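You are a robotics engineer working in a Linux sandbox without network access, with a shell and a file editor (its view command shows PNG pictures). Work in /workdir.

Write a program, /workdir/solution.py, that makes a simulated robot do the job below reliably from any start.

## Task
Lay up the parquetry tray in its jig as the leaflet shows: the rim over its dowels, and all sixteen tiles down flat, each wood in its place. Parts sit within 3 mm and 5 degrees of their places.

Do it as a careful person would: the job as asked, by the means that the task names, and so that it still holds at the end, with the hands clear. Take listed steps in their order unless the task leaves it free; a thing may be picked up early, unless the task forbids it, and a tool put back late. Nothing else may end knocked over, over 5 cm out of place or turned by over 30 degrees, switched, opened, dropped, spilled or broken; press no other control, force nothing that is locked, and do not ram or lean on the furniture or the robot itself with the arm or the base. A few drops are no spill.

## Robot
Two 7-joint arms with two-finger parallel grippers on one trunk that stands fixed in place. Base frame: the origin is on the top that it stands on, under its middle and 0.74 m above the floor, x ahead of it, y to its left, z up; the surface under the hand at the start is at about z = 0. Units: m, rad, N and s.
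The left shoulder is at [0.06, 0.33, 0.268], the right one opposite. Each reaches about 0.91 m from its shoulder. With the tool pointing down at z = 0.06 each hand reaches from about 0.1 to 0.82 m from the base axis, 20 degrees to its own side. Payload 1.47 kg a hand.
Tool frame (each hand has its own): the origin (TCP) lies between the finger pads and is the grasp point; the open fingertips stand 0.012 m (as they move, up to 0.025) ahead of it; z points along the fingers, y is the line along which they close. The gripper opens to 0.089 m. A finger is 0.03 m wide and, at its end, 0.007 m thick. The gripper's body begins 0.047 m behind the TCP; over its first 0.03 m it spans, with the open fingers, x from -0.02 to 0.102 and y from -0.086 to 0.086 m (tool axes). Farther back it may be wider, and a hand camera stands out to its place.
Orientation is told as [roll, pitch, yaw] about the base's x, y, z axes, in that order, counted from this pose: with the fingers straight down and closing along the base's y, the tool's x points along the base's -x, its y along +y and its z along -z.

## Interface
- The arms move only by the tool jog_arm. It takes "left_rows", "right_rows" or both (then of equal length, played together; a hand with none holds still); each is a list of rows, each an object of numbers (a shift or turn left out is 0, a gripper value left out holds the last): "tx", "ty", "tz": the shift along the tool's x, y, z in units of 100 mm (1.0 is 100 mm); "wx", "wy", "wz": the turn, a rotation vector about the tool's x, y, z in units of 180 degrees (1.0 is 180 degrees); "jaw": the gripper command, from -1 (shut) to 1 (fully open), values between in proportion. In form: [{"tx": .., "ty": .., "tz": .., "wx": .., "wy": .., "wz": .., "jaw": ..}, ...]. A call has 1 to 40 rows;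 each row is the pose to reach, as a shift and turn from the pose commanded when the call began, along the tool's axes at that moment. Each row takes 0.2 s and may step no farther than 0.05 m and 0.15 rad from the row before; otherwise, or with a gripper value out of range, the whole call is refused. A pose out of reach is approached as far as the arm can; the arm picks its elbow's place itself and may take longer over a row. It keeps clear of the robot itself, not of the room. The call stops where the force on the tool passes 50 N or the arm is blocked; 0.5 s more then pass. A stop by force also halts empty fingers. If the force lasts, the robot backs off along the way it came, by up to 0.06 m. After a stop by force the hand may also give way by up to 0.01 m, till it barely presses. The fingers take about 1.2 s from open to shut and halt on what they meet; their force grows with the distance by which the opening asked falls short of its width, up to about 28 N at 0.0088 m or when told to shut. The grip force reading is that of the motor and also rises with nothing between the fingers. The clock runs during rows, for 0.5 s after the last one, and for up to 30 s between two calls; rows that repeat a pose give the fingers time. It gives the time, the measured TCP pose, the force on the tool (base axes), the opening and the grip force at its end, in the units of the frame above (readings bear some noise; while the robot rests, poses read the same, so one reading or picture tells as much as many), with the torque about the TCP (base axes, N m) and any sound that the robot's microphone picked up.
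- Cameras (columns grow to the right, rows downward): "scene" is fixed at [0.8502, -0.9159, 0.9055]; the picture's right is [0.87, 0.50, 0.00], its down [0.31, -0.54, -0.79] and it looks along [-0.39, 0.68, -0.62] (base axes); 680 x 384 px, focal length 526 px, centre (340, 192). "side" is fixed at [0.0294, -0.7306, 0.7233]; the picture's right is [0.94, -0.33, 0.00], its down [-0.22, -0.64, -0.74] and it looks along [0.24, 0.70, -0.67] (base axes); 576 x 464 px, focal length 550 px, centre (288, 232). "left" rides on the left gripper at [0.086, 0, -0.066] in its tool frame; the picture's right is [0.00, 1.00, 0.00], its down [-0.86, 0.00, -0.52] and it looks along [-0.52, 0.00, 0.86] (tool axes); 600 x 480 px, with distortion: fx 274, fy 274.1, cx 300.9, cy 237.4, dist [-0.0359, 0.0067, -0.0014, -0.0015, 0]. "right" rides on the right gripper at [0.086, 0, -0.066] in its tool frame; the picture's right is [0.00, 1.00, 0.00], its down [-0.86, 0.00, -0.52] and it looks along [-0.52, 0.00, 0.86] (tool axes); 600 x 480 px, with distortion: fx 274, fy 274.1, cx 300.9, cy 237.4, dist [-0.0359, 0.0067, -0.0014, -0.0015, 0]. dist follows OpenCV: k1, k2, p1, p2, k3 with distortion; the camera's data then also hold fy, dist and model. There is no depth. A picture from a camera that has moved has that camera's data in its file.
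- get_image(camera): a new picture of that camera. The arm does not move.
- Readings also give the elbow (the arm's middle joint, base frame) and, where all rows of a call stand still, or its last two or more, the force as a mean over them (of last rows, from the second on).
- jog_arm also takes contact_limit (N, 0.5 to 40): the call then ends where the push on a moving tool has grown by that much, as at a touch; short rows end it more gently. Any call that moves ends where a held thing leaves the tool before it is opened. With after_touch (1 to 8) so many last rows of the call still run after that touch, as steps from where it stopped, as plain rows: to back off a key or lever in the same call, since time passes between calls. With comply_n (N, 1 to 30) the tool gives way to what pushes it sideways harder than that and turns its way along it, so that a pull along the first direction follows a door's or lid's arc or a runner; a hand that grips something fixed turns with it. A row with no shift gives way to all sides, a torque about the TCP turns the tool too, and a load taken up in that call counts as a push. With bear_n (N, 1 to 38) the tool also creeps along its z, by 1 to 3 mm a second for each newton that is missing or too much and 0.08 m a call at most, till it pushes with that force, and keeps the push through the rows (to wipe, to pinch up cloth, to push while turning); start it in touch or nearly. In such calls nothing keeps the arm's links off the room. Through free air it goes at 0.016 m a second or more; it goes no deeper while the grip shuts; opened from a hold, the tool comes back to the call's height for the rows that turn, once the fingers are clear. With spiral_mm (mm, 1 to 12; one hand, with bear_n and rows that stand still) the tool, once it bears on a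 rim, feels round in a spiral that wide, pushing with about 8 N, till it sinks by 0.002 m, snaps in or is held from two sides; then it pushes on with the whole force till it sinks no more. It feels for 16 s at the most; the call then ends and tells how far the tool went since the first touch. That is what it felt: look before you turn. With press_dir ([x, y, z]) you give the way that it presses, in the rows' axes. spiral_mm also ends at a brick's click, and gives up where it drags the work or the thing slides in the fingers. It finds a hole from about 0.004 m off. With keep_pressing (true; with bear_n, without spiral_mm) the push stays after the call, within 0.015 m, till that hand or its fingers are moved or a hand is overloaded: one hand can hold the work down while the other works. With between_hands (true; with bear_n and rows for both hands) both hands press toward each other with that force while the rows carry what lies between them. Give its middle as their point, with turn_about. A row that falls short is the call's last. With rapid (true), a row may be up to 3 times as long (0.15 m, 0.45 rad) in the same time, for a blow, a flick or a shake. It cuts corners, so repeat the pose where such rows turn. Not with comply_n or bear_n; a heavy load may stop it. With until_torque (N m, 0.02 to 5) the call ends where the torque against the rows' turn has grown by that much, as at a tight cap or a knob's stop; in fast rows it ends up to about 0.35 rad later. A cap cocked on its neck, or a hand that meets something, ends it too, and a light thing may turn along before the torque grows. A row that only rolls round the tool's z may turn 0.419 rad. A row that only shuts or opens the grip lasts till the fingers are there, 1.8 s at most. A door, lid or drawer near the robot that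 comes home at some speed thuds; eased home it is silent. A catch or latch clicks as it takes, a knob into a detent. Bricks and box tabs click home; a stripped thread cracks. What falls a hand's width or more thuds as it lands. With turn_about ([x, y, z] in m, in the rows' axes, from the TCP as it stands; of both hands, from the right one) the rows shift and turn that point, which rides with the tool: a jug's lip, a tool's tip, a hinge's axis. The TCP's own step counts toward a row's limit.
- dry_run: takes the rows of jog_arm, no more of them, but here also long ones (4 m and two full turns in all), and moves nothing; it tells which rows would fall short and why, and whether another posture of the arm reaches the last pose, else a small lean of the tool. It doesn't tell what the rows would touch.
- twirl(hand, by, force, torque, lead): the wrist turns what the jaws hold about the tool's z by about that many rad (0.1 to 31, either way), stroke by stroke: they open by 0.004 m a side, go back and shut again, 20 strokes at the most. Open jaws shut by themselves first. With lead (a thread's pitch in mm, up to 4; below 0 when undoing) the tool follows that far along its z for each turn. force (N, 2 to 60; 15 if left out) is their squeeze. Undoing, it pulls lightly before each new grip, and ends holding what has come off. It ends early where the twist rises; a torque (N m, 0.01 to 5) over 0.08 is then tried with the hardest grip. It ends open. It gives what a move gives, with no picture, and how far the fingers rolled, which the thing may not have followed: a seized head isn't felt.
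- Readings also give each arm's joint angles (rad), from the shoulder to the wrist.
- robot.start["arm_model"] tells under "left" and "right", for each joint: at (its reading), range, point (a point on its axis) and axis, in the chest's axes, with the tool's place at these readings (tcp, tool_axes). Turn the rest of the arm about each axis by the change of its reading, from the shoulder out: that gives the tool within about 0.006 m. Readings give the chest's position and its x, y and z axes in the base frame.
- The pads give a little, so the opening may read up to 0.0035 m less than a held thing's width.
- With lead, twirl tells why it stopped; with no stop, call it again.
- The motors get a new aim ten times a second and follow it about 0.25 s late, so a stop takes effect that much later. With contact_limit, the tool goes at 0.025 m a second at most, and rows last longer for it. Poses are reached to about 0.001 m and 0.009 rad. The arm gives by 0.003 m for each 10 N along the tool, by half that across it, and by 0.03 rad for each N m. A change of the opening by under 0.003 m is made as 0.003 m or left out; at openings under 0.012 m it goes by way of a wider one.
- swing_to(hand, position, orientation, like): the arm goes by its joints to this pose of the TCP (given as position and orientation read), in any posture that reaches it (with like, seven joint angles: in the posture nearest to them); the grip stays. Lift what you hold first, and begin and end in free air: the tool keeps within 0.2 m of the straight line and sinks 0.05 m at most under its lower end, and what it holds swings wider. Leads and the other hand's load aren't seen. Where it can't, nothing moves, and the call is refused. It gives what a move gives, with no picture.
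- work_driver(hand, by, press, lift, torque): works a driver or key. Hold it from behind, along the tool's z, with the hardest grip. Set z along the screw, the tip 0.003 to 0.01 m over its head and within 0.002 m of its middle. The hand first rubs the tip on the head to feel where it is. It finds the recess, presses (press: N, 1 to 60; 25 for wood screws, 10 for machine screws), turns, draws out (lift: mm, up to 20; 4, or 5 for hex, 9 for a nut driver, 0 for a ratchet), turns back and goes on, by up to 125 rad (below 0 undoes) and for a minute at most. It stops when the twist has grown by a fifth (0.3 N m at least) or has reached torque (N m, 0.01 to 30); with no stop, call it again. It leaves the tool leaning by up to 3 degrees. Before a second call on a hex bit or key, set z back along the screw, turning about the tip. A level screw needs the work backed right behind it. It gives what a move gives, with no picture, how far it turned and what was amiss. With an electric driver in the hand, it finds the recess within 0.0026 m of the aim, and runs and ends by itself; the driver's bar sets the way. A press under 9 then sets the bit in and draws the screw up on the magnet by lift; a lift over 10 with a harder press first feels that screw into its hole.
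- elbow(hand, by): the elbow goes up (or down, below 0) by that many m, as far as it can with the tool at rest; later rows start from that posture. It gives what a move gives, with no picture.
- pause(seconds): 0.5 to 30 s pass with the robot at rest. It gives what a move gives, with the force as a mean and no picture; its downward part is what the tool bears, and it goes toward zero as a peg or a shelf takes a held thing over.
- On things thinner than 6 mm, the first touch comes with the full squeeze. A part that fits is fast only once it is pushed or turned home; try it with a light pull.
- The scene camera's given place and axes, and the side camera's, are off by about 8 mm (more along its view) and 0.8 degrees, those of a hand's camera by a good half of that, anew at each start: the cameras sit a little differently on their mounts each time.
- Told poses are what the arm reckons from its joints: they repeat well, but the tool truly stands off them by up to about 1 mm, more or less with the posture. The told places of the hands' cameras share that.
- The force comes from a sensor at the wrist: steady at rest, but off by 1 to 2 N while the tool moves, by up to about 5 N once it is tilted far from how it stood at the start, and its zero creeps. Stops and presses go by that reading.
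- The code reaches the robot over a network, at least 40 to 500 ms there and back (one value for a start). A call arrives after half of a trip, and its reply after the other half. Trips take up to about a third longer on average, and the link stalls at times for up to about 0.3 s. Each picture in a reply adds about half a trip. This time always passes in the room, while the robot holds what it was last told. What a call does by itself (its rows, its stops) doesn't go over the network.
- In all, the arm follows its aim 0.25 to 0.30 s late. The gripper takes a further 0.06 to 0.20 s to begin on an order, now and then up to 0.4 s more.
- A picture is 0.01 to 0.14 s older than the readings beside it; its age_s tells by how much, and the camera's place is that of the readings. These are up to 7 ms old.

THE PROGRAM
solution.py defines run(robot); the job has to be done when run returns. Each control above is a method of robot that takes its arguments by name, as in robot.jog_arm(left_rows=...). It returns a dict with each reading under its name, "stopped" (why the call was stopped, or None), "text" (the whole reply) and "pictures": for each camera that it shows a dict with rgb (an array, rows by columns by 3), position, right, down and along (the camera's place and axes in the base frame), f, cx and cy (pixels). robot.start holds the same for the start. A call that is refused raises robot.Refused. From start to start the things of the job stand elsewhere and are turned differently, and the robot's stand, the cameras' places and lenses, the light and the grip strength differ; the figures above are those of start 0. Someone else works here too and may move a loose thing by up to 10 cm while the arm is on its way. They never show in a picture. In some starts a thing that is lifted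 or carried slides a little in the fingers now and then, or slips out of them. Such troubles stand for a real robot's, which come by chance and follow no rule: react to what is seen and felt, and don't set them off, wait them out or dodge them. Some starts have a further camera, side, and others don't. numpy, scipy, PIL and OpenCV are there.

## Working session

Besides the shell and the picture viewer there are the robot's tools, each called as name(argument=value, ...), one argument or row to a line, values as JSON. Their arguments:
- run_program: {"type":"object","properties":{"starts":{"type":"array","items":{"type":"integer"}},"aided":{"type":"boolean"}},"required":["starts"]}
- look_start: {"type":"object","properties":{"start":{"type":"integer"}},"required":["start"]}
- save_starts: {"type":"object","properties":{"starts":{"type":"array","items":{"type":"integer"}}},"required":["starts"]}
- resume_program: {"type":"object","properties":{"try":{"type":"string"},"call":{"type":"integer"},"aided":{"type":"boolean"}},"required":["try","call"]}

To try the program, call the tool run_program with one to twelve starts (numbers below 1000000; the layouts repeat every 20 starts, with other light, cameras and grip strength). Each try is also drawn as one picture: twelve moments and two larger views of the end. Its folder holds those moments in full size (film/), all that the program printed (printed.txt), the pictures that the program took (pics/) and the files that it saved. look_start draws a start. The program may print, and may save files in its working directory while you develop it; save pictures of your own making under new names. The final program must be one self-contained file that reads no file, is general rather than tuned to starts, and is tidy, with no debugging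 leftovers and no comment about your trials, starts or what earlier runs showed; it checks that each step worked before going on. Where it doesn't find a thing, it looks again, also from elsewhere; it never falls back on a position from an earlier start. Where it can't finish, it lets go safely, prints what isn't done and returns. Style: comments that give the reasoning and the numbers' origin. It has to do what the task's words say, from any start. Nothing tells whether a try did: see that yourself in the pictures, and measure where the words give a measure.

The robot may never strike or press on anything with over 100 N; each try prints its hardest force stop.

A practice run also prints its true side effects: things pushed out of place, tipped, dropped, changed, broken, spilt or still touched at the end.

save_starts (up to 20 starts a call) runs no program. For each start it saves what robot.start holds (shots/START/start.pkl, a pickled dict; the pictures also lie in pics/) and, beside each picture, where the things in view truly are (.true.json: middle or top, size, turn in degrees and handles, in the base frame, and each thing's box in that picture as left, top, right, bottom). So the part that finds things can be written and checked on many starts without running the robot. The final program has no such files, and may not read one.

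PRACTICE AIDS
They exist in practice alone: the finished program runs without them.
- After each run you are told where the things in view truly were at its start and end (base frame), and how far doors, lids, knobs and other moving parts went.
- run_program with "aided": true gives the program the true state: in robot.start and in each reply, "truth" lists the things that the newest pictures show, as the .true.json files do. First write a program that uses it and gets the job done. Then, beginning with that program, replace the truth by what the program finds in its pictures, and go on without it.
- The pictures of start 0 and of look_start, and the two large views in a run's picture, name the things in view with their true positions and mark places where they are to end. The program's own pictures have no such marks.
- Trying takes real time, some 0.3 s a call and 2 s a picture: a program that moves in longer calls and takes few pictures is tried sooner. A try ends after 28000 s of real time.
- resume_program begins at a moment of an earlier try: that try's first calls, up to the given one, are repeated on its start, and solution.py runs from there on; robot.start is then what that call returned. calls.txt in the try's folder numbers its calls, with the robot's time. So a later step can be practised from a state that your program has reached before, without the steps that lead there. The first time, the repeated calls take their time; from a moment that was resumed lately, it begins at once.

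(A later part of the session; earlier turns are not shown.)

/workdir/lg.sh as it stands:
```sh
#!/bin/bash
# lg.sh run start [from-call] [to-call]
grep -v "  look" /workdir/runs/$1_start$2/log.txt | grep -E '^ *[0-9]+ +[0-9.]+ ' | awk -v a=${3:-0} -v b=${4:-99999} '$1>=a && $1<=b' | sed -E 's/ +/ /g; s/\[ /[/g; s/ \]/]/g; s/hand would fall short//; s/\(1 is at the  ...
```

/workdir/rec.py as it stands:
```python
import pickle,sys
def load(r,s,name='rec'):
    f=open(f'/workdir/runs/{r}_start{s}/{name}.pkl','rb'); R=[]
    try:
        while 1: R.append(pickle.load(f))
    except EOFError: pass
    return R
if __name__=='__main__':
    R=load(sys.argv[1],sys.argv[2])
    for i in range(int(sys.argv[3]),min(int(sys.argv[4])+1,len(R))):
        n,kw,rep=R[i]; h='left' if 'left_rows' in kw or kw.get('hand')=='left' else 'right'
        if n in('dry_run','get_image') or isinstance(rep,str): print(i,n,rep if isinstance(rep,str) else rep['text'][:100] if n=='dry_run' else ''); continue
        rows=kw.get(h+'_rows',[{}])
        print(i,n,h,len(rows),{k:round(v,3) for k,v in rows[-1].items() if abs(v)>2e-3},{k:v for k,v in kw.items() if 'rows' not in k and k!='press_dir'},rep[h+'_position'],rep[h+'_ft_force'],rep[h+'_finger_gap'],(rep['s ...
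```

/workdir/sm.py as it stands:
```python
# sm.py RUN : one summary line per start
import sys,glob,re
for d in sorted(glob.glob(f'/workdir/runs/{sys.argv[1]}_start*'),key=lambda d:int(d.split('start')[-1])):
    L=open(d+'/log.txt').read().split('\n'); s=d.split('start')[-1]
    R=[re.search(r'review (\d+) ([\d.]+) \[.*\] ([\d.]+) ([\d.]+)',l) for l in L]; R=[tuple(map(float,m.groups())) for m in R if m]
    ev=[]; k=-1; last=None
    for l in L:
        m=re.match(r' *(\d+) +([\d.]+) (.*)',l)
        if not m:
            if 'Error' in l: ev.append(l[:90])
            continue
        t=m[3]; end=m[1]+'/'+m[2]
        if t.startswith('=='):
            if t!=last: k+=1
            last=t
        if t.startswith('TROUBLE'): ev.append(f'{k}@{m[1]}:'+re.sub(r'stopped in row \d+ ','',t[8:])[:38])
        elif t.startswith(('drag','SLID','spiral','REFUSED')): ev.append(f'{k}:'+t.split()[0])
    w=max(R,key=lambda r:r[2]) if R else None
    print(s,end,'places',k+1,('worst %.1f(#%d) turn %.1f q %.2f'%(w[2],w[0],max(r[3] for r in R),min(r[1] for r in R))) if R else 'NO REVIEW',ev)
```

run_program(
  starts=[40,41,42,43,44,45,46,47,48,49,54,58],
  aided=true,
)

```text
start 40: the program ran to its end; ended at 231 s after 121 calls; force stops 0; side effects: none; picture: runs/023_start40/film.png
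truly, at the start (base frame, m): rim rail middle [0.475, 0.18, 0.013], turned -82.0 degrees; rim end middle [0.337, -0.381, 0.013], turned -88.0 degrees; rim rail middle [0.486, -0.01, 0.013], turned -90.0 degrees; rim end middle [0.384, 0.588, 0.013], turned 61.0 degrees; maple tile middle [0.465, 0.342, 0.007], turned -121.0 degrees; maple tile middle [0.386, -0.142, 0.007], turned -61.0 degrees; maple tile middle [0.386, 0.434, 0.007], turned -120.0 degrees; maple tile middle [0.125, -0.135, 0.007], turned -45.0 degrees; maple tile middle [0.307, 0.342, 0.007], turned -120.0 degrees; maple tile middle [0.386, -0.234, 0.007], turned -57.0 degrees; walnut tile middle [0.149, 0.252, 0.007], turned -104.0 degrees; walnut tile middle [0.465, 0.434, 0.007], turned -119.0 degrees; walnut tile middle [0.202, 0.429, 0.007], turned -139.0 degrees; walnut tile middle [0.31, -0.262, 0.007], turned -93.0 degrees; walnut tile middle [0.557, -0.205, 0.007], turned -62.0 degrees; walnut tile middle [0.386, 0.342, 0.007], turned -119.0 degrees
truly, at the end (base frame, m): rim rail middle [0.319, 0.025, 0.032], turned -176.0 degrees; rim end middle [0.337, -0.381, 0.013], turned -88.0 degrees; rim rail middle [0.486, -0.01, 0.013], turned -90.0 degrees; rim end middle [0.384, 0.588, 0.013], turned 61.0 degrees; maple tile middle [0.465, 0.342, 0.007], turned -121.0 degrees; maple tile middle [0.386, -0.142, 0.007], turned -61.0 degrees; maple tile middle [0.386, 0.434, 0.007], turned -120.0 degrees; maple tile middle [0.307, 0.342, 0.007], turned -120.0 degrees; maple tile middle [0.386, -0.234, 0.007], turned -57.0 degrees; walnut tile middle [0.149, 0.252, 0.007], turned -104.0 degrees; walnut tile middle [0.465, 0.434, 0.007], turned -119.0 degrees; walnut tile middle [0.202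, 0.429, 0.007], turned -139.0 degrees; walnut tile middle [0.31, -0.262, 0.007], turned -93.0 degrees; walnut tile middle [0.557, -0.205, 0.007], turned -62.0 degrees; walnut tile middle [0.386, 0.342, 0.007], turned -119.0 degrees; cherry tile middle [0.201, -0.246, 0.007], turned -78.0 degrees
Stopped: row 1 steps farther than a row can; nothing moved
Not laid: oak rail at (96, 0) mm in the jig
Not laid: oak rail at (-96, 0) mm in the jig
Not laid: oak end at (0, 146) mm in the jig
Not laid: oak end at (0, -146) mm in the jig
Not laid: maple tile at (-65, 62) mm in the jig
Not laid: maple tile at (-22, 88) mm in the jig
Not laid: walnut tile at (22, 88) mm in the jig
Not laid: walnut tile at (65, 62) mm in the jig
Not laid: maple tile at (-65, 12) mm in the jig
Not laid: cherry tile at (0, 50) mm in the jig
Not laid: walnut tile at (-22, 12) mm in the jig
Not laid: maple tile at (22, 12) mm in the jig
Not laid: walnut tile at (65, 12) mm in the jig
Not laid: cherry tile at (43, -25) mm in the jig
Not laid: cherry tile at (-43, -25) mm in the jig
Not laid: walnut tile at (-65, -62) mm in the jig
Not laid: maple tile at (65, -62) mm in the jig
Not laid: cherry tile at (0, -100) mm in the jig
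Not laid: maple tile at (-22, -62) mm in the jig
Not laid: walnut tile at (22, -62) mm in the jig

start 41: the program ran to its end; ended at 504 s after 256 calls; force stops 0; side effects: none; picture: runs/023_start41/film.png
truly, at the start (base frame, m): rim rail middle [0.482, 0.094, 0.013], turned -77.0 degrees; rim end middle [0.272, -0.492, 0.013], turned -97.0 degrees; rim rail middle [0.483, -0.094, 0.013], turned -80.0 degrees; rim end middle [0.293, 0.459, 0.013], turned 92.0 degrees; maple tile middle [0.465, 0.242, 0.007], turned -121.0 degrees; maple tile middle [0.383, -0.23, 0.007], turned -69.0 degrees; maple tile middle [0.386, 0.334, 0.007], turned -120.0 degrees; maple tile middle [0.217, -0.226, 0.007], turned -83.0 degrees; maple tile middle [0.307, 0.242, 0.007], turned -120.0 degrees; maple tile middle [0.386, -0.334, 0.007], turned -57.0 degrees; walnut tile middle [0.145, 0.236, 0.007], turned -139.0 degrees; walnut tile middle [0.549, 0.262, 0.007], turned -119.0 degrees; walnut tile middle [0.214, 0.337, 0.007], turned -115.0 degrees; walnut tile middle [0.307, -0.334, 0.007], turned -62.0 degrees; walnut tile middle [0.544, -0.342, 0.007], turned -42.0 degrees; walnut tile middle [0.387, 0.242, 0.007], turned -114.0 degrees
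truly, at the end (base frame, m): rim rail middle [0.405, 0.0, 0.032], turned 90.0 degrees; rim end middle [0.31, -0.12, 0.032], turned -90.0 degrees; rim rail middle [0.213, 0.0, 0.032], turned -90.0 degrees; rim end middle [0.309, 0.12, 0.032], turned 90.0 degrees; maple tile middle [0.465, 0.242, 0.007], turned -121.0 degrees; maple tile middle [0.348, -0.221, 0.007], turned -55.0 degrees; maple tile middle [0.386, 0.334, 0.007], turned -120.0 degrees; maple tile middle [0.213, -0.225, 0.007], turned -85.0 degrees; maple tile middle [0.305, 0.242, 0.007], turned -118.0 degrees; maple tile middle [0.386, -0.334, 0.007], turned -57.0 degrees; walnut tile middle [0.145, 0.236, 0.007], turned -139.0 degrees; walnut tile middle [0.549, 0.262, 0.007], turned -119.0 degrees; walnut tile middle [0.214, 0.337, 0.007], turned -115.0 degrees; walnut tile middle [0.307, -0.334, 0.007], turned -62.0 degrees; walnut tile middle [0.544, -0.342, 0.007], turned -42.0 degrees; walnut tile middle [0.386, 0.243, 0.007], turned -115.0 degrees

start 42: the program ran to its end; ended at 786 s after 330 calls; force stops 0; side effects: none; picture: runs/023_start42/film.png
truly, at the start (base frame, m): rim rail middle [0.467, 0.094, 0.013], turned -87.0 degrees; rim end middle [0.33, -0.502, 0.013], turned -115.0 degrees; rim rail middle [0.49, -0.098, 0.013], turned -92.0 degrees; rim end middle [0.272, 0.475, 0.013], turned 105.0 degrees; maple tile middle [0.465, 0.242, 0.007], turned -121.0 degrees; maple tile middle [0.384, -0.237, 0.007], turned -79.0 degrees; maple tile middle [0.386, 0.334, 0.007], turned -120.0 degrees; maple tile middle [0.137, -0.142, 0.007], turned -56.0 degrees; maple tile middle [0.307, 0.242, 0.007], turned -120.0 degrees; maple tile middle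 [0.386, -0.334, 0.007], turned -57.0 degrees; walnut tile middle [0.11, 0.205, 0.007], turned -105.0 degrees; walnut tile middle [0.504, 0.338, 0.007], turned -118.0 degrees; walnut tile middle [0.209, 0.299, 0.007], turned -109.0 degrees; walnut tile middle [0.307, -0.334, 0.007], turned -62.0 degrees; walnut tile middle [0.55, -0.324, 0.007], turned -86.0 degrees; walnut tile middle [0.386, 0.242, 0.007], turned -119.0 degrees
truly, at the end (base frame, m): rim rail middle [0.405, 0.0, 0.032], turned 90.0 degrees; rim end middle [0.31, -0.12, 0.032], turned -90.0 degrees; rim rail middle [0.214, 0.001, 0.032], turned -90.0 degrees; rim end middle [0.31, 0.121, 0.032], turned 90.0 degrees; maple tile middle [0.465, 0.242, 0.007], turned -121.0 degrees; maple tile middle [0.381, -0.239, 0.007], turned -72.0 degrees; maple tile middle [0.386, 0.334, 0.007], turned -120.0 degrees; maple tile middle [0.137, -0.142, 0.007], turned -56.0 degrees; maple tile middle [0.306, 0.244, 0.007], turned -121.0 degrees; maple tile middle [0.386, -0.334, 0.007], turned -57.0 degrees; walnut tile middle [0.11, 0.205, 0.007], turned -105.0 degrees; walnut tile middle [0.504, 0.338, 0.007], turned -118.0 degrees; walnut tile middle [0.209, 0.299, 0.007], turned -109.0 degrees; walnut tile middle [0.307, -0.334, 0.007], turned -62.0 degrees; walnut tile middle [0.55, -0.324, 0.007], turned -86.0 degrees; walnut tile middle [0.419, 0.248, 0.007], turned -70.0 degrees

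start 43: the program ran to its end; ended at 488 s after 241 calls; force stops 0; side effects: none; picture: runs/023_start43/film.png
truly, at the start (base frame, m): rim rail middle [0.491, -0.015, 0.013], turned -85.0 degrees; rim end middle [0.31, -0.594, 0.013], turned -99.0 degrees; rim rail middle [0.486, -0.21, 0.013], turned -90.0 degrees; rim end middle [0.347, 0.401, 0.013], turned 109.0 degrees; maple tile middle [0.48, 0.137, 0.007], turned -99.0 degrees; maple tile middle [0.386, -0.342, 0.007], turned -61.0 degrees; maple tile middle [0.386, 0.234, 0.007], turned -120.0 degrees; maple tile middle [0.163, -0.327, 0.007], turned -87.0 degrees; maple tile middle [0.313, 0.127, 0.007], turned -109.0 degrees; maple tile middle [0.385, -0.439, 0.007], turned -62.0 degrees; walnut tile middle [0.121, 0.124, 0.007], turned -94.0 degrees; walnut tile middle [0.508, 0.246, 0.007], turned -117.0 degrees; walnut tile middle [0.16, 0.247, 0.007], turned -106.0 degrees; walnut tile middle [0.312, -0.464, 0.007], turned -73.0 degrees; walnut tile middle [0.54, -0.41, 0.007], turned -80.0 degrees; walnut tile middle [0.386, 0.142, 0.007], turned -119.0 degrees
truly, at the end (base frame, m): rim rail middle [0.214, -0.1, 0.032], turned -90.0 degrees; rim end middle [0.309, -0.221, 0.032], turned -91.0 degrees; rim rail middle [0.406, -0.101, 0.032], turned 90.0 degrees; rim end middle [0.309, 0.02, 0.032], turned 90.0 degrees; maple tile middle [0.48, 0.137, 0.007], turned -99.0 degrees; maple tile middle [0.386, -0.342, 0.007], turned -61.0 degrees; maple tile middle [0.386, 0.234, 0.007], turned -120.0 degrees; maple tile middle [0.163, -0.327, 0.007], turned -87.0 degrees; maple tile middle [0.313, 0.126, 0.007], turned -109.0 degrees; maple tile middle [0.385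, -0.439, 0.007], turned -62.0 degrees; walnut tile middle [0.121, 0.124, 0.007], turned -94.0 degrees; walnut tile middle [0.508, 0.246, 0.007], turned -117.0 degrees; walnut tile middle [0.16, 0.247, 0.007], turned -106.0 degrees; walnut tile middle [0.312, -0.464, 0.007], turned -73.0 degrees; walnut tile middle [0.54, -0.41, 0.007], turned -80.0 degrees; walnut tile middle [0.386, 0.142, 0.007], turned -119.0 degrees

start 44: the program ran to its end; ended at 883 s after 357 calls; force stops 0; side effects: none; picture: runs/023_start44/film.png
truly, at the start (base frame, m): rim rail middle [0.487, 0.107, 0.013], turned -111.0 degrees; rim end middle [0.221, -0.483, 0.013], turned -72.0 degrees; rim rail middle [0.477, -0.094, 0.013], turned -82.0 degrees; rim end middle [0.231, 0.463, 0.013], turned 89.0 degrees; maple tile middle [0.465, 0.242, 0.007], turned -121.0 degrees; maple tile middle [0.381, -0.229, 0.007], turned -78.0 degrees; maple tile middle [0.386, 0.334, 0.007], turned -120.0 degrees; maple tile middle [0.185, -0.233, 0.007], turned -68.0 degrees; maple tile middle [0.307, 0.242, 0.007], turned -120.0 degrees; maple tile middle [0.386, -0.334, 0.007], turned -57.0 degrees; walnut tile middle [0.127, 0.207, 0.007], turned -111.0 degrees; walnut tile middle [0.474, 0.366, 0.007], turned -153.0 degrees; walnut tile middle [0.166, 0.339, 0.007], turned -134.0 degrees; walnut tile middle [0.307, -0.339, 0.007], turned -65.0 degrees; walnut tile middle [0.551, -0.283, 0.007], turned -71.0 degrees; walnut tile middle [0.386, 0.242, 0.007], turned -119.0 degrees
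truly, at the end (base frame, m): rim rail middle [0.432, 0.006, 0.025], turned 144.0 degrees; rim end middle [0.221, -0.483, 0.013], turned -72.0 degrees; rim rail middle [0.491, 0.078, 0.013], turned 90.0 degrees; rim end middle [0.231, 0.463, 0.013], turned 89.0 degrees; maple tile middle [0.465, 0.242, 0.007], turned -121.0 degrees; maple tile middle [0.381, -0.229, 0.007], turned -78.0 degrees; maple tile middle [0.386, 0.334, 0.007], turned -120.0 degrees; maple tile middle [0.185, -0.233, 0.007], turned -68.0 degrees; maple tile middle [0.307, 0.242, 0.007], turned -120.0 degrees; maple tile middle [0.386, -0.334, 0.007], turned -57.0 degrees; walnut tile middle [0.127, 0.207, 0.007], turned -111.0 degrees; walnut tile middle [0.474, 0.366, 0.007], turned -153.0 degrees; walnut tile middle [0.166, 0.339, 0.007], turned -134.0 degrees; walnut tile middle [0.307, -0.339, 0.007], turned -65.0 degrees; walnut tile middle [0.551, -0.283, 0.007], turned -71.0 degrees; walnut tile middle [0.386, 0.242, 0.007], turned -119.0 degrees
Stopped: there is nothing under the fingers
Not laid: oak rail at (96, 0) mm in the jig
Not laid: oak rail at (-96, 0) mm in the jig
Not laid: oak end at (0, 146) mm in the jig
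Not laid: oak end at (0, -146) mm in the jig
Not laid: maple tile at (-65, 62) mm in the jig
Not laid: maple tile at (-22, 88) mm in the jig
Not laid: walnut tile at (22, 88) mm in the jig
Not laid: walnut tile at (65, 62) mm in the jig
Not laid: maple tile at (-65, 12) mm in the jig
Not laid: cherry tile at (0, 50) mm in the jig
Not laid: walnut tile at (-22, 12) mm in the jig
Not laid: maple tile at (22, 12) mm in the jig
Not laid: walnut tile at (65, 12) mm in the jig
Not laid: cherry tile at (43, -25) mm in the jig
Not laid: cherry tile at (-43, -25) mm in the jig
Not laid: walnut tile at (-65, -62) mm in the jig
Not laid: maple tile at (65, -62) mm in the jig
Not laid: cherry tile at (0, -100) mm in the jig
Not laid: maple tile at (-22, -62) mm in the jig
Not laid: walnut tile at (22, -62) mm in the jig

start 45: the program ran to its end; ended at 353 s after 158 calls; force stops 0; side effects: none; picture: runs/023_start45/film.png
truly, at the start (base frame, m): rim rail middle [0.484, -0.001, 0.013], turned -96.0 degrees; rim end middle [0.321, -0.573, 0.013], turned -107.0 degrees; rim rail middle [0.479, -0.198, 0.013], turned -76.0 degrees; rim end middle [0.338, 0.358, 0.013], turned 93.0 degrees; maple tile middle [0.465, 0.142, 0.007], turned -121.0 degrees; maple tile middle [0.386, -0.342, 0.007], turned -61.0 degrees; maple tile middle [0.386, 0.234, 0.007], turned -120.0 degrees; maple tile middle [0.179, -0.336, 0.007], turned -47.0 degrees; maple tile middle [0.312, 0.117, 0.007], turned -106.0 degrees; maple tile middle [0.386, -0.434, 0.007], turned -57.0 degrees; walnut tile middle [0.137, 0.083, 0.007], turned -126.0 degrees; walnut tile middle [0.465, 0.234, 0.007], turned -119.0 degrees; walnut tile middle [0.16, 0.246, 0.007], turned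 -116.0 degrees; walnut tile middle [0.307, -0.434, 0.007], turned -62.0 degrees; walnut tile middle [0.576, -0.383, 0.007], turned -44.0 degrees; walnut tile middle [0.386, 0.142, 0.007], turned -119.0 degrees
truly, at the end (base frame, m): rim rail middle [0.322, 0.02, 0.039], turned 13.0 degrees; rim end middle [0.321, -0.573, 0.013], turned -107.0 degrees; rim rail middle [0.479, -0.198, 0.013], turned -76.0 degrees; rim end middle [0.338, 0.358, 0.013], turned 93.0 degrees; maple tile middle [0.465, 0.142, 0.007], turned -121.0 degrees; maple tile middle [0.386, -0.342, 0.007], turned -61.0 degrees; maple tile middle [0.386, 0.234, 0.007], turned -120.0 degrees; maple tile middle [0.179, -0.336, 0.007], turned -47.0 degrees; maple tile middle [0.312, 0.117, 0.007], turned -106.0 degrees; maple tile middle [0.386, -0.434, 0.007], turned -57.0 degrees; walnut tile middle [0.137, 0.083, 0.007], turned -126.0 degrees; walnut tile middle [0.465, 0.234, 0.007], turned -119.0 degrees; walnut tile middle [0.16, 0.246, 0.007], turned -116.0 degrees; walnut tile middle [0.307, -0.434, 0.007], turned -62.0 degrees; walnut tile middle [0.576, -0.383, 0.007], turned -44.0 degrees; walnut tile middle [0.386, 0.142, 0.007], turned -119.0 degrees
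Stopped: row 1 steps farther than a row can; nothing moved
Not laid: oak rail at (96, 0) mm in the jig
Not laid: oak rail at (-96, 0) mm in the jig
Not laid: oak end at (0, 146) mm in the jig
Not laid: oak end at (0, -146) mm in the jig
Not laid: maple tile at (-65, 62) mm in the jig
Not laid: maple tile at (-22, 88) mm in the jig
Not laid: walnut tile at (22, 88) mm in the jig
Not laid: walnut tile at (65, 62) mm in the jig
Not laid: maple tile at (-65, 12) mm in the jig
Not laid: cherry tile at (0, 50) mm in the jig
Not laid: walnut tile at (-22, 12) mm in the jig
Not laid: maple tile at (22, 12) mm in the jig
Not laid: walnut tile at (65, 12) mm in the jig
Not laid: cherry tile at (43, -25) mm in the jig
Not laid: cherry tile at (-43, -25) mm in the jig
Not laid: walnut tile at (-65, -62) mm in the jig
Not laid: maple tile at (65, -62) mm in the jig
Not laid: cherry tile at (0, -100) mm in the jig
Not laid: maple tile at (-22, -62) mm in the jig
Not laid: walnut tile at (22, -62) mm in the jig

start 46: the program ran to its end; ended at 552 s after 263 calls; force stops 0; side effects: none; picture: runs/023_start46/film.png
truly, at the start (base frame, m): rim rail middle [0.455, 0.088, 0.013], turned -96.0 degrees; rim end middle [0.32, -0.481, 0.013], turned -77.0 degrees; rim rail middle [0.492, -0.108, 0.013], turned -85.0 degrees; rim end middle [0.284, 0.465, 0.013], turned 92.0 degrees; maple tile middle [0.465, 0.242, 0.007], turned -121.0 degrees; maple tile middle [0.386, -0.242, 0.007], turned -61.0 degrees; maple tile middle [0.386, 0.334, 0.007], turned -120.0 degrees; maple tile middle [0.142, -0.238, 0.007], turned -86.0 degrees; maple tile middle [0.308, 0.218, 0.007], turned -113.0 degrees; maple tile middle [0.386, -0.334, 0.007], turned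 -57.0 degrees; walnut tile middle [0.104, 0.138, 0.007], turned -133.0 degrees; walnut tile middle [0.563, 0.32, 0.007], turned -87.0 degrees; walnut tile middle [0.182, 0.287, 0.007], turned -121.0 degrees; walnut tile middle [0.23, -0.233, 0.007], turned -75.0 degrees; walnut tile middle [0.517, -0.352, 0.007], turned -56.0 degrees; walnut tile middle [0.386, 0.242, 0.007], turned -119.0 degrees
truly, at the end (base frame, m): rim rail middle [0.214, 0.001, 0.032], turned -90.0 degrees; rim end middle [0.311, 0.12, 0.032], turned 89.0 degrees; rim rail middle [0.406, -0.001, 0.032], turned 90.0 degrees; rim end middle [0.31, -0.121, 0.032], turned -90.0 degrees; maple tile middle [0.465, 0.242, 0.007], turned -121.0 degrees; maple tile middle [0.386, -0.242, 0.007], turned -61.0 degrees; maple tile middle [0.386, 0.334, 0.007], turned -120.0 degrees; maple tile middle [0.142, -0.238, 0.007], turned -86.0 degrees; maple tile middle [0.308, 0.218, 0.007], turned -113.0 degrees; maple tile middle [0.386, -0.334, 0.007], turned -57.0 degrees; walnut tile middle [0.104, 0.138, 0.007], turned -133.0 degrees; walnut tile middle [0.563, 0.32, 0.007], turned -87.0 degrees; walnut tile middle [0.182, 0.287, 0.007], turned -121.0 degrees; walnut tile middle [0.23, -0.233, 0.007], turned -75.0 degrees; walnut tile middle [0.517, -0.352, 0.007], turned -56.0 degrees; walnut tile middle [0.386, 0.242, 0.007], turned -119.0 degrees

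start 47: the program ran to its end; ended at 566 s after 272 calls; force stops 0; side effects: none; picture: runs/023_start47/film.png
truly, at the start (base frame, m): rim rail middle [0.465, 0.08, 0.013], turned -93.0 degrees; rim end middle [0.381, -0.459, 0.013], turned -90.0 degrees; rim rail middle [0.486, -0.11, 0.013], turned -90.0 degrees; rim end middle [0.335, 0.465, 0.013], turned 84.0 degrees; maple tile middle [0.465, 0.242, 0.007], turned -121.0 degrees; maple tile middle [0.386, -0.242, 0.007], turned -61.0 degrees; maple tile middle [0.379, 0.339, 0.007], turned -102.0 degrees; maple tile middle [0.124, -0.215, 0.007], turned -54.0 degrees; maple tile middle [0.307, 0.242, 0.007], turned -120.0 degrees; maple tile middle [0.386, -0.334, 0.007], turned -57.0 degrees; walnut tile middle [0.158, 0.219, 0.007], turned -126.0 degrees; walnut tile middle [0.551, 0.266, 0.007], turned -112.0 degrees; walnut tile middle [0.2, 0.336, 0.007], turned -113.0 degrees; walnut tile middle [0.307, -0.334, 0.007], turned -62.0 degrees; walnut tile middle [0.46, -0.35, 0.007], turned -95.0 degrees; walnut tile middle [0.386, 0.242, 0.007], turned -119.0 degrees
truly, at the end (base frame, m): rim rail middle [0.406, 0.0, 0.032], turned 90.0 degrees; rim end middle [0.31, 0.121, 0.032], turned 90.0 degrees; rim rail middle [0.214, 0.0, 0.032], turned -90.0 degrees; rim end middle [0.31, -0.12, 0.032], turned -90.0 degrees; maple tile middle [0.465, 0.242, 0.007], turned -121.0 degrees; maple tile middle [0.386, -0.242, 0.007], turned -61.0 degrees; maple tile middle [0.379, 0.339, 0.007], turned -102.0 degrees; maple tile middle [0.124, -0.215, 0.007], turned -54.0 degrees; maple tile middle [0.307, 0.242, 0.007], turned -120.0 degrees; maple tile middle [0.386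, -0.334, 0.007], turned -57.0 degrees; walnut tile middle [0.158, 0.219, 0.007], turned -126.0 degrees; walnut tile middle [0.551, 0.266, 0.007], turned -112.0 degrees; walnut tile middle [0.2, 0.336, 0.007], turned -113.0 degrees; walnut tile middle [0.307, -0.334, 0.007], turned -62.0 degrees; walnut tile middle [0.46, -0.35, 0.007], turned -95.0 degrees; walnut tile middle [0.386, 0.242, 0.007], turned -119.0 degrees

start 48: the program ran to its end; ended at 537 s after 254 calls; force stops 0; side effects: none; picture: runs/023_start48/film.png
truly, at the start (base frame, m): rim rail middle [0.476, -0.003, 0.013], turned -92.0 degrees; rim end middle [0.238, -0.566, 0.013], turned -84.0 degrees; rim rail middle [0.481, -0.207, 0.013], turned -89.0 degrees; rim end middle [0.294, 0.356, 0.013], turned 83.0 degrees; maple tile middle [0.465, 0.142, 0.007], turned -121.0 degrees; maple tile middle [0.386, -0.342, 0.007], turned -61.0 degrees; maple tile middle [0.386, 0.234, 0.007], turned -120.0 degrees; maple tile middle [0.194, -0.34, 0.007], turned -70.0 degrees; maple tile middle [0.307, 0.129, 0.007], turned -112.0 degrees; maple tile middle [0.386, -0.434, 0.007], turned -57.0 degrees; walnut tile middle [0.184, 0.111, 0.007], turned -141.0 degrees; walnut tile middle [0.484, 0.248, 0.007], turned -120.0 degrees; walnut tile middle [0.156, 0.229, 0.007], turned -116.0 degrees; walnut tile middle [0.307, -0.434, 0.007], turned -62.0 degrees; walnut tile middle [0.475, -0.449, 0.007], turned -53.0 degrees; walnut tile middle [0.386, 0.142, 0.007], turned -119.0 degrees
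truly, at the end (base frame, m): rim rail middle [0.406, -0.101, 0.032], turned 90.0 degrees; rim end middle [0.31, 0.02, 0.032], turned 90.0 degrees; rim rail middle [0.214, -0.1, 0.032], turned -90.0 degrees; rim end middle [0.31, -0.221, 0.032], turned -90.0 degrees; maple tile middle [0.465, 0.142, 0.007], turned -121.0 degrees; maple tile middle [0.386, -0.342, 0.007], turned -61.0 degrees; maple tile middle [0.386, 0.234, 0.007], turned -120.0 degrees; maple tile middle [0.194, -0.34, 0.007], turned -70.0 degrees; maple tile middle [0.307, 0.129, 0.007], turned -112.0 degrees; maple tile middle [0.386, -0.434, 0.007], turned -57.0 degrees; walnut tile middle [0.184, 0.111, 0.007], turned -141.0 degrees; walnut tile middle [0.484, 0.248, 0.007], turned -120.0 degrees; walnut tile middle [0.156, 0.229, 0.007], turned -116.0 degrees; walnut tile middle [0.307, -0.434, 0.007], turned -62.0 degrees; walnut tile middle [0.475, -0.449, 0.007], turned -53.0 degrees; walnut tile middle [0.386, 0.142, 0.007], turned -119.0 degrees

start 49: the program ran to its end; ended at 591 s after 278 calls; force stops 0; side effects: none; picture: runs/023_start49/film.png
truly, at the start (base frame, m): rim rail middle [0.459, 0.107, 0.013], turned -90.0 degrees; rim end middle [0.22, -0.493, 0.013], turned -83.0 degrees; rim rail middle [0.529, -0.117, 0.013], turned -92.0 degrees; rim end middle [0.422, 0.475, 0.013], turned 94.0 degrees; maple tile middle [0.465, 0.242, 0.007], turned -121.0 degrees; maple tile middle [0.386, -0.242, 0.007], turned -61.0 degrees; maple tile middle [0.386, 0.334, 0.007], turned -120.0 degrees; maple tile middle [0.179, -0.249, 0.007], turned -25.0 degrees; maple tile middle [0.316, 0.216, 0.007], turned -102.0 degrees; maple tile middle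 [0.387, -0.346, 0.007], turned -61.0 degrees; walnut tile middle [0.118, 0.131, 0.007], turned -121.0 degrees; walnut tile middle [0.511, 0.358, 0.007], turned -100.0 degrees; walnut tile middle [0.165, 0.278, 0.007], turned -104.0 degrees; walnut tile middle [0.307, -0.334, 0.007], turned -62.0 degrees; walnut tile middle [0.466, -0.365, 0.007], turned -77.0 degrees; walnut tile middle [0.386, 0.242, 0.007], turned -119.0 degrees
truly, at the end (base frame, m): rim rail middle [0.214, -0.001, 0.032], turned -90.0 degrees; rim end middle [0.311, -0.121, 0.032], turned -90.0 degrees; rim rail middle [0.406, 0.0, 0.032], turned 91.0 degrees; rim end middle [0.309, 0.12, 0.032], turned 91.0 degrees; maple tile middle [0.468, 0.239, 0.007], turned -124.0 degrees; maple tile middle [0.386, -0.242, 0.007], turned -62.0 degrees; maple tile middle [0.386, 0.334, 0.007], turned -120.0 degrees; maple tile middle [0.179, -0.249, 0.007], turned -25.0 degrees; maple tile middle [0.316, 0.216, 0.007], turned -102.0 degrees; maple tile middle [0.386, -0.346, 0.007], turned -61.0 degrees; walnut tile middle [0.118, 0.131, 0.007], turned -121.0 degrees; walnut tile middle [0.511, 0.358, 0.007], turned -100.0 degrees; walnut tile middle [0.165, 0.278, 0.007], turned -104.0 degrees; walnut tile middle [0.3, -0.335, 0.007], turned -60.0 degrees; walnut tile middle [0.47, -0.367, 0.007], turned -85.0 degrees; walnut tile middle [0.386, 0.243, 0.007], turned -120.0 degrees

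start 54: the program ran to its end; ended at 489 s after 247 calls; force stops 0; side effects: none; picture: runs/023_start54/film.png
truly, at the start (base frame, m): rim rail middle [0.414, 0.332, 0.013], turned -92.0 degrees; rim end middle [0.341, -0.246, 0.013], turned -122.0 degrees; rim rail middle [0.424, 0.146, 0.013], turned -104.0 degrees; rim end middle [0.21, 0.749, 0.013], turned 101.0 degrees; maple tile middle [0.415, 0.492, 0.007], turned -121.0 degrees; maple tile middle [0.336, 0.008, 0.007], turned -61.0 degrees; maple tile middle [0.336, 0.584, 0.007], turned -120.0 degrees; maple tile middle [0.117, 0.034, 0.007], turned -22.0 degrees; maple tile middle [0.257, 0.484, 0.007], turned -117.0 degrees; maple tile middle [0.336, -0.084, 0.007], turned -57.0 degrees; walnut tile middle [0.102, 0.464, 0.007], turned -132.0 degrees; walnut tile middle [0.434, 0.626, 0.007], turned -88.0 degrees; walnut tile middle [0.143, 0.615, 0.007], turned -109.0 degrees; walnut tile middle [0.257, -0.084, 0.007], turned -62.0 degrees; walnut tile middle [0.415, -0.084, 0.007], turned -62.0 degrees; walnut tile middle [0.336, 0.492, 0.007], turned -119.0 degrees
truly, at the end (base frame, m): rim rail middle [0.356, 0.25, 0.032], turned 90.0 degrees; rim end middle [0.26, 0.129, 0.032], turned -90.0 degrees; rim rail middle [0.164, 0.249, 0.032], turned -90.0 degrees; rim end middle [0.26, 0.371, 0.032], turned 90.0 degrees; maple tile middle [0.415, 0.492, 0.007], turned -121.0 degrees; maple tile middle [0.336, 0.009, 0.007], turned -61.0 degrees; maple tile middle [0.336, 0.584, 0.007], turned -120.0 degrees; maple tile middle [0.117, 0.034, 0.007], turned -22.0 degrees; maple tile middle [0.257, 0.493, 0.007], turned -117.0 degrees; maple tile middle [0.336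, -0.089, 0.007], turned -53.0 degrees; walnut tile middle [0.102, 0.464, 0.007], turned -132.0 degrees; walnut tile middle [0.434, 0.626, 0.007], turned -88.0 degrees; walnut tile middle [0.143, 0.615, 0.007], turned -109.0 degrees; walnut tile middle [0.257, -0.084, 0.007], turned -62.0 degrees; walnut tile middle [0.415, -0.084, 0.007], turned -62.0 degrees; walnut tile middle [0.338, 0.493, 0.007], turned -119.0 degrees

start 58: the program ran to its end; ended at 600 s after 262 calls; force stops 0; side effects: none; picture: runs/023_start58/film.png
truly, at the start (base frame, m): rim rail middle [0.493, 0.002, 0.013], turned -93.0 degrees; rim end middle [0.339, -0.583, 0.013], turned -79.0 degrees; rim rail middle [0.479, -0.186, 0.013], turned -82.0 degrees; rim end middle [0.308, 0.392, 0.013], turned 93.0 degrees; maple tile middle [0.465, 0.142, 0.007], turned -121.0 degrees; maple tile middle [0.386, -0.342, 0.007], turned -61.0 degrees; maple tile middle [0.386, 0.234, 0.007], turned -120.0 degrees; maple tile middle [0.168, -0.318, 0.007], turned -83.0 degrees; maple tile middle [0.307, 0.142, 0.007], turned -120.0 degrees; maple tile middle [0.386, -0.434, 0.007], turned -57.0 degrees; walnut tile middle [0.181, 0.122, 0.007], turned -127.0 degrees; walnut tile middle [0.483, 0.267, 0.007], turned -94.0 degrees; walnut tile middle [0.161, 0.232, 0.007], turned -140.0 degrees; walnut tile middle [0.307, -0.434, 0.007], turned -62.0 degrees; walnut tile middle [0.511, -0.447, 0.007], turned -96.0 degrees; walnut tile middle [0.386, 0.142, 0.007], turned -119.0 degrees
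truly, at the end (base frame, m): rim rail middle [0.214, -0.099, 0.032], turned -90.0 degrees; rim end middle [0.311, 0.021, 0.032], turned 90.0 degrees; rim rail middle [0.406, -0.1, 0.032], turned 90.0 degrees; rim end middle [0.309, -0.22, 0.032], turned -91.0 degrees; maple tile middle [0.465, 0.142, 0.007], turned -121.0 degrees; maple tile middle [0.386, -0.342, 0.007], turned -61.0 degrees; maple tile middle [0.386, 0.234, 0.007], turned -120.0 degrees; maple tile middle [0.168, -0.318, 0.007], turned -83.0 degrees; maple tile middle [0.307, 0.142, 0.007], turned -120.0 degrees; maple tile middle [0.386, -0.434, 0.007], turned -57.0 degrees; walnut tile middle [0.181, 0.122, 0.007], turned -127.0 degrees; walnut tile middle [0.483, 0.267, 0.007], turned -94.0 degrees; walnut tile middle [0.161, 0.232, 0.007], turned -140.0 degrees; walnut tile middle [0.307, -0.434, 0.007], turned -62.0 degrees; walnut tile middle [0.511, -0.447, 0.007], turned -96.0 degrees; walnut tile middle [0.386, 0.142, 0.007], turned -119.0 degrees
```

```bash
cd /workdir && python3 sm.py 023 | cut -c1-900; for s in 40 45; do echo == $s; X='stray|PIC' ./lg.sh 023 $s 47 130 | cut -c1-170 | head -50; done
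```

```text
40 118/223.4 places 1 NO REVIEW ['0@50:INJECTED DROP', '0:SLID', '0@73:the rail cannot be passed on', '0:SLID', '0:REFUSED', '0@110:row 1 steps farther than a row can; no', '0:REFUSED', '0@111:row 1 steps farther than a row can; no', '0:REFUSED', '0@112:row 1 steps farther than a row can; no', '0:REFUSED', '0@113:row 1 steps farther than a row can; no', '0:REFUSED', '0@114:row 1 steps farther than a row can; no', '0:REFUSED', '0@115:row 1 steps farther than a row can; no', '0:REFUSED', '0@116:row 1 steps farther than a row can; no', '0:REFUSED', '0@117:row 1 steps farther than a row can; no', '0:REFUSED']
41 256/503.6 places 4 NO REVIEW ['0@49:INJECTED DROP', '0:SLID', '1@110:INJECTED DROP', '1:SLID', '1:spiral', '2@171:INJECTED DROP', '2:spiral', '3@221:INJECTED DROP']
42 330/785.3 places 4 NO REVIEW ['0@50:INJECTED DROP', '0@64:it no longer lies where it was seen', '0@80:it no longer lies where it was seen', '0:SLID', '1@126:the hand met something on its way down', '1@148:INJECTED DROP', '1:spiral', '2@213:INJECTED DROP', '2:SLID', '2:spiral', '3@265:INJECTED DROP', '3@292:it slipped out of the fingers', '3:SLID', '3:spiral']
43 241/488.1 places 4 NO REVIEW ['0@51:INJECTED DROP', '0:SLID', '1@96:INJECTED DROP', '1:SLID', '1:spiral', '2@158:INJECTED DROP', '2:spiral', '3@204:INJECTED DROP', '3:spiral']
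44 354/873.6 places 1 NO REVIEW ['0@50:INJECTED DROP', '0:spiral', '0@127:it does not go down', '0:SLID', '0:spiral', '0@188:it does not go down', '0:spiral', '0@221:it does not go down', '0@249:the hand met something on its way down', '0:drag', '0@273:there is nothing under the fingers', '0@295:the hand met something on its way down', '0@317:the hand met something on its way down', '0:drag', '0@335:there is nothing under the fingers', '0:drag', '0@354:there is nothing under the fingers']
45 155/343.9 places 1 NO REVIEW ['0@47:INJECTED DROP', '0@97:it slipped out of the fingers', '0@117:it slipped out of the fingers', '0:REFUSED', '0@148:row 1 steps farther than a row can; no', '0:REFUSED', '0@149:row 1 steps farther than a row can; no', '0:REFUSED', '0@150:row 1 steps farther than a row can; no', '0:REFUSED', '0@151:row 1 steps farther than a row can; no', '0:REFUSED', '0@152:row 1 steps farther than a row can; no', '0:REFUSED', '0@153:row 1 steps farther than a row can; no', '0:REFUSED', '0@154:row 1 steps farther than a row can; no', '0:REFUSED']
46 263/551.4 places 4 NO REVIEW ['0@56:INJECTED DROP', '0:SLID', '1@117:INJECTED DROP', '1:SLID', '2@177:INJECTED DROP', '2:spiral', '3@226:INJECTED DROP', '3:spiral']
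47 272/565.5 places 4 NO REVIEW ['0@53:INJECTED DROP', '0:SLID', '0:SLID', '1@112:INJECTED DROP', '1:drag', '1:SLID', '1:SLID', '1:spiral', '2@190:INJECTED DROP', '3@235:INJECTED DROP']
48 254/536.6 places 4 NO REVIEW ['0@49:INJECTED DROP', '0:SLID', '1@117:INJECTED DROP', '1:drag', '1:SLID', '2@171:INJECTED DROP', '3@216:INJECTED DROP', '3:spiral']
49 278/590.4 places 4 NO REVIEW ['0@54:INJECTED DROP', '0@77:the hand met something on its way down', '0:drag', '0:SLID', '1@151:INJECTED DROP', '1:spiral', '2@200:INJECTED DROP', '2:spiral', '3@246:INJECTED DROP']
54 247/489.1 places 4 NO REVIEW ['0@48:INJECTED DROP', '0:SLID', '0:spiral', '1@115:INJECTED DROP', '2@162:INJECTED DROP', '2:spiral', '3@207:INJECTED DROP']
58 262/599.8 places 4 NO REVIEW ['0@47:the hand met something on its way down', '0@70:INJECTED DROP', '1@111:INJECTED DROP', '1:SLID', '2@175:INJECTED DROP', '2:spiral', '3@224:INJECTED DROP', '3:spiral']
== 40
 49 104.3 gripped 18.10 [0.2 0.3 0.3]
 50 105.8 STOPPED stopped in row 5 (left hand): the held thing left the tool; the commanded pose is now the measured one
 50 105.8 TROUBLE INJECTED DROP
 63 129.0 hunt oak rail [471.77 175.66] (array([485.31, 181.58, 10.08]), -84, 90)
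 63 129.0 == oak rail at (96, 0) mm in the jig
 63 129.0 detour [320. 0. 140.] 90.00
 66 139.1 hover left rail [485.4 181.73] True [0.27 0.22 0.54 1.4 -8.51 1.52] 40.30 90.00
 69 143.9 gripped 25.90 [-0.2 0.4 0.]
 73 151.6 in hand 0.42 True [3.48 0.62 -8.73]
 73 151.6 SLID 0.37 [6. 0.98 -19.3]
 73 151.6 TROUBLE the rail cannot be passed on
 76 156.6 in hand 0.57 False [-0.53 0.84 8.84]
 76 156.6 SLID 0.48 [1.38 1.75 8.19]
 91 183.4 hunt oak rail [485.4 181.73] (array([480.89, 224.81, 9.56]), -84, 90)
 91 183.4 == oak rail at (96, 0) mm in the jig
 91 183.4 detour [320. 0. 140.] 90.00
 93 192.8 hover left rail [480.87 224.69] True [0.01 -0.02 0.34 -1.11 -7.55 0.68] 40.00 90.00
 96 197.3 gripped 25.90 [0.6 0.1 0.4]
 100 203.4 in hand 1.00 False [-0.73 -0.13 0.73]
 105 214.6 gripped 18.10 [0.1 -0.4 -0.5]
 110 223.4 REFUSED jog_arm row 1 steps farther than a row can; nothing moved
 110 223.4 TROUBLE row 1 steps farther than a row can; nothing moved
 111 223.4 REFUSED jog_arm row 1 steps farther than a row can; nothing moved
 111 223.4 TROUBLE row 1 steps farther than a row can; nothing moved
 112 223.4 REFUSED jog_arm row 1 steps farther than a row can; nothing moved
 112 223.4 TROUBLE row 1 steps farther than a row can; nothing moved
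 113 223.4 REFUSED jog_arm row 1 steps farther than a row can; nothing moved
 113 223.4 TROUBLE row 1 steps farther than a row can; nothing moved
 114 223.4 REFUSED jog_arm row 1 steps farther than a row can; nothing moved
 114 223.4 TROUBLE row 1 steps farther than a row can; nothing moved
 115 223.4 REFUSED jog_arm row 1 steps farther than a row can; nothing moved
 115 223.4 TROUBLE row 1 steps farther than a row can; nothing moved
 116 223.4 REFUSED jog_arm row 1 steps farther than a row can; nothing moved
 116 223.4 TROUBLE row 1 steps farther than a row can; nothing moved
 117 223.4 REFUSED jog_arm row 1 steps farther than a row can; nothing moved
 117 223.4 TROUBLE row 1 steps farther than a row can; nothing moved
 118 223.4 REFUSED jog_arm row 1 steps farther than a row can; nothing moved
== 45
 47 111.8 TROUBLE INJECTED DROP
 62 141.8 hunt oak rail [413.26 -92.67] (array([416.06, -91.08, 32.73]), 129, 93)
 62 141.8 == oak rail at (96, 0) mm in the jig
 62 141.8 detour [320. 0. 140.] 90.00
 64 152.5 hover right rail [415.58 -90.98] True [0.45 -0.56 0.93 -5.07 -12.49 -3.38] 37.60 90.00
 67 157.9 gripped 26.00 [0.5 0.2 0.2]
 71 164.6 in hand 1.00 False [0.09 0.04 2.29]
 76 176.9 gripped 18.00 [-0.3 1.7 1.4]
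 86 194.1 in hand 0.89 False [-1.52 0.41 6.03]
 93 206.8 hover left rail [490.05 -1.] True [-1. 0.05 0. 0. 0. 1.06] 32.30 0.00
 96 212.4 gripped 18.00 [-0.4 0.2 0.5]
 97 214.2 STOPPED stopped in row 6 (left hand): the held thing left the tool; the commanded pose is now the measured one
 97 214.2 TROUBLE it slipped out of the fingers
 109 240.8 hunt oak rail [482.8 -11.3] (array([501.99, -0.25, 9.68]), -97, 90)
 109 240.8 == oak rail at (96, 0) mm in the jig
 109 240.8 detour [320. 0. 140.] 90.00
 112 256.8 hover right rail [502.07 -0.54] True [0.35 -0.2 0.43 -5.28 -3.75 0.28] 35.20 90.00
 115 262.1 gripped 26.00 [0.3 0.1 0.]
 117 263.7 STOPPED stopped in row 1 (right hand): the held thing left the tool; the commanded pose is now the measured one
 117 263.7 TROUBLE it slipped out of the fingers
 128 292.8 hunt oak rail [502.52 -0.42] (array([501.27, -1.86, 9.1]), -97, 90)
 128 292.8 == oak rail at (96, 0) mm in the jig
 128 292.8 detour [320. 0. 140.] 90.00
```

```bash
cd /workdir && cat r2.py; python3 r2.py 023 40 104 112 | cut -c1-330; python3 r2.py 023 45 143 149 | cut -c1-330
```

```text
import sys,numpy as np
from rec import load
R=load(sys.argv[1],sys.argv[2])
for i in range(int(sys.argv[3]),int(sys.argv[4])+1):
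    n,kw,rep=R[i]; h='left' if 'left_rows' in kw or kw.get('hand')=='left' else 'right'
    if n=='get_image' or isinstance(rep,str): print(i,n); continue
    t=rep['text']; k=t.find('time_s')
    print(i,n,h[0],len(kw.get(h+'_rows',[])),np.round(rep[h+'_position'],3),np.round(rep[h+'_orientation'],2),np.round(rep[h+'_joint angles'],2),'|',t[:k].replace('\n',' ')[:170] if len(sys.argv)>5 and ('reach' in t or 'short' in t or 'clear' in t) else '')
104 jog_arm r 1 [ 0.265 -0.023  0.164] [-0.78 -0.   -3.14] [ 0.4  -0.53  0.4   2.86  1.47  0.71 -0.36] | 
105 jog_arm r 1 [ 0.265 -0.023  0.164] [-0.78 -0.   -3.14] [ 0.4  -0.53  0.4   2.86  1.47  0.71 -0.36] | 
106 jog_arm l 1 [0.375 0.004 0.162] [ 0.79 -0.   -3.14] [ 0.03 -0.14  0.57  2.53  1.35  0.72 -0.47] | 
107 jog_arm l 3 [0.375 0.074 0.233] [ 0.79 -0.   -3.14] [-0.1  -0.43  0.42  2.57  1.14  1.05 -0.35] | 
108 jog_arm l 22 [0.062 0.751 0.331] [ 0.    0.   -1.57] [-1.17 -0.22 -0.35  1.96 -0.07  1.38  0.06] | 
109 swing_to l 0 [0.061 0.75  0.33 ] [-0.    0.   -1.58] [-1.63 -0.2   0.06  1.96  0.01  1.38 -0.01] | 
110 jog_arm
111 jog_arm
112 jog_arm
143 jog_arm r 1 [ 0.375 -0.004  0.162] [-0.79  0.   -3.14] [ 0.44 -0.12  0.17  2.54  1.32  0.66 -0.46] | 
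144 jog_arm r 3 [ 0.374 -0.075  0.232] [-0.79  0.   -3.14] [ 0.32 -0.39  0.05  2.59  1.02  0.92 -0.28] | 
145 jog_arm r 22 [ 0.061 -0.75   0.33 ] [-0.   -0.    1.57] [-0.81 -0.26 -0.66  1.96 -0.16  1.4   0.14] | 
146 elbow r 0 [ 0.061 -0.75   0.331] [-0.    0.    1.57] [-0.81 -0.26 -0.66  1.96 -0.16  1.4   0.14] | 
147 swing_to r 0 [ 0.06 -0.75  0.33] [0.   0.   1.57] [-1.63 -0.2   0.05  1.96  0.01  1.38 -0.01] | 
148 jog_arm
149 jog_arm
```

```bash
cd /workdir && X='stray|PIC' ./lg.sh 023 44 47 300 | cut -c1-150 | head -70
```

```text
 49 115.1 gripped 18.00 [-0.4 0. 0.2]
 50 120.8 TROUBLE INJECTED DROP
 61 144.7 hunt oak rail [405.53 -0.2] None
 71 170.8 hunt oak rail [309.82 -0.06] None
 82 203.1 hunt oak rail [310.84 279.94] None
 93 233.5 hunt oak rail [308.8 -280.06] None
 105 265.3 hunt oak rail [311.71 519.94] None
 115 290.9 hunt oak rail [307.92 -520.05] None
 115 290.9 == oak rail at (96, 0) mm in the jig
 117 303.7 hover right rail [483.07 -94.96] True [0.8 -0.51 0. 0. 0. -3.45] 32.30 0.00
 120 309.6 gripped 18.00 [0.4 0.3 -0.1]
 124 317.5 in hand 0.94 False [-1.95 -0.55 3.2]
 126 320.6 down True [-0.01 -0.1 18.09] [-0.1 -0.8 1.5]
 127 333.4 STOPPED stopped in row 3 (right hand): it sank and bears again, or is held from two sides; the commanded pose is now the measured one
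 127 333.4 spiral [-0.51 0.5 18.09] [0.6 -0.3 0.8]
 127 333.4 TROUBLE it does not go down
 130 339.9 in hand 1.00 False [0.26 -0.66 4.35]
 146 370.6 hunt oak rail [483.07 -94.96] (array([505.93, -92.6 , 9.8]), -101, 89)
 146 370.6 == oak rail at (96, 0) mm in the jig
 146 370.6 detour [320. 0. 140.] 90.00
 150 386.5 hover right rail [506.01 -92.63] True [0.07 -0.12 0.24 -1.96 -3.19 0.18] 39.60 90.00
 153 391.8 gripped 26.00 [0.2 0. -0.1]
 157 399.3 in hand 1.00 False [-1.24 -0.24 11.97]
 162 411.7 gripped 18.00 [0.7 0.7 -0.1]
 171 428.8 in hand 1.00 True [-0.19 -0.95 15.05]
 171 428.8 SLID 1.00 [-0.18 -0.97 14.66]
 179 442.9 hover left rail [490.34 79.51] True [0.49 -0.34 0. 0. 0. 5.32] 32.30 0.00
 182 448.6 gripped 18.00 [-0.4 0.1 1.5]
 185 451.6 in hand 1.00 False [-0.17 0.01 -0.15]
 187 454.6 down True [-0.31 -0.22 18.29] [-0.6 0.3 0.5]
 188 470.7 STOPPED stopped in row 3 (left hand): it sank and bears again, or is held from two sides; the commanded pose is now the measured one
 188 470.7 spiral [-0.51 -1.22 17.99] [0. -0.2 1.2]
 188 470.7 TROUBLE it does not go down
 191 473.5 in hand 1.00 False [-0.09 -0.15 0.18]
 209 507.1 hunt oak rail [490.34 79.51] (array([489.77, 79.18, -0.64]), 90, 1)
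 209 507.1 == oak rail at (96, 0) mm in the jig
 212 520.3 hover left rail [490.23 78.95] True [0.28 0.27 0. -0. 0. 1.49] 31.90 0.00
 215 526.2 gripped 18.00 [-0.5 0. 0.]
 218 529.2 in hand 1.00 False [-0.11 -0.25 8.18]
 220 532.2 down True [-0.12 0.23 17.89] [-0.6 0.5 1.]
 221 549.5 spiral [-0.62 -0.07 17.49] [5.8 3.1 6.]
 221 549.5 TROUBLE it does not go down
 226 554.3 in hand 1.00 False [0.28 -0.31 -4.15]
 244 589.0 hunt oak rail [490.23 78.95] (array([438.49, 16.93, 24.48]), 144, 84)
 244 589.0 == oak rail at (96, 0) mm in the jig
 244 589.0 detour [320. 0. 140.] 90.00
 247 601.5 hover left rail [438.44 16.68] True [0.15 0.18 0.65 -0.49 9.85 0.6] 34.80 90.00
 249 605.1 TROUBLE the hand met something on its way down
 263 633.2 hunt oak rail [438.44 16.68] (array([438.73, 16.55, 24.06]), 144, 83)
 263 633.2 == oak rail at (96, 0) mm in the jig
 263 633.2 detour [320. 0. 140.] 90.00
 270 659.7 hover right rail [439.31 16.7] True [-0.23 0.46 0.45 4.07 -13.83 0.19] 33.70 90.00
 270 659.7 drag [439.31 16.7 24.16] [-19.13 -46.19 0.]
 273 665.8 TROUBLE there is nothing under the fingers
 286 694.1 hunt oak rail [439.31 16.7] (array([438.33, 16.6 , 23.85]), 144, 82)
 286 694.1 == oak rail at (96, 0) mm in the jig
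 286 694.1 detour [320. 0. 140.] 90.00
 293 721.0 hover right rail [438.61 16.57] True [-0.18 0.04 0.29 -1.23 -7.64 -1.37] 34.10 90.00
 295 724.6 TROUBLE the hand met something on its way down
```

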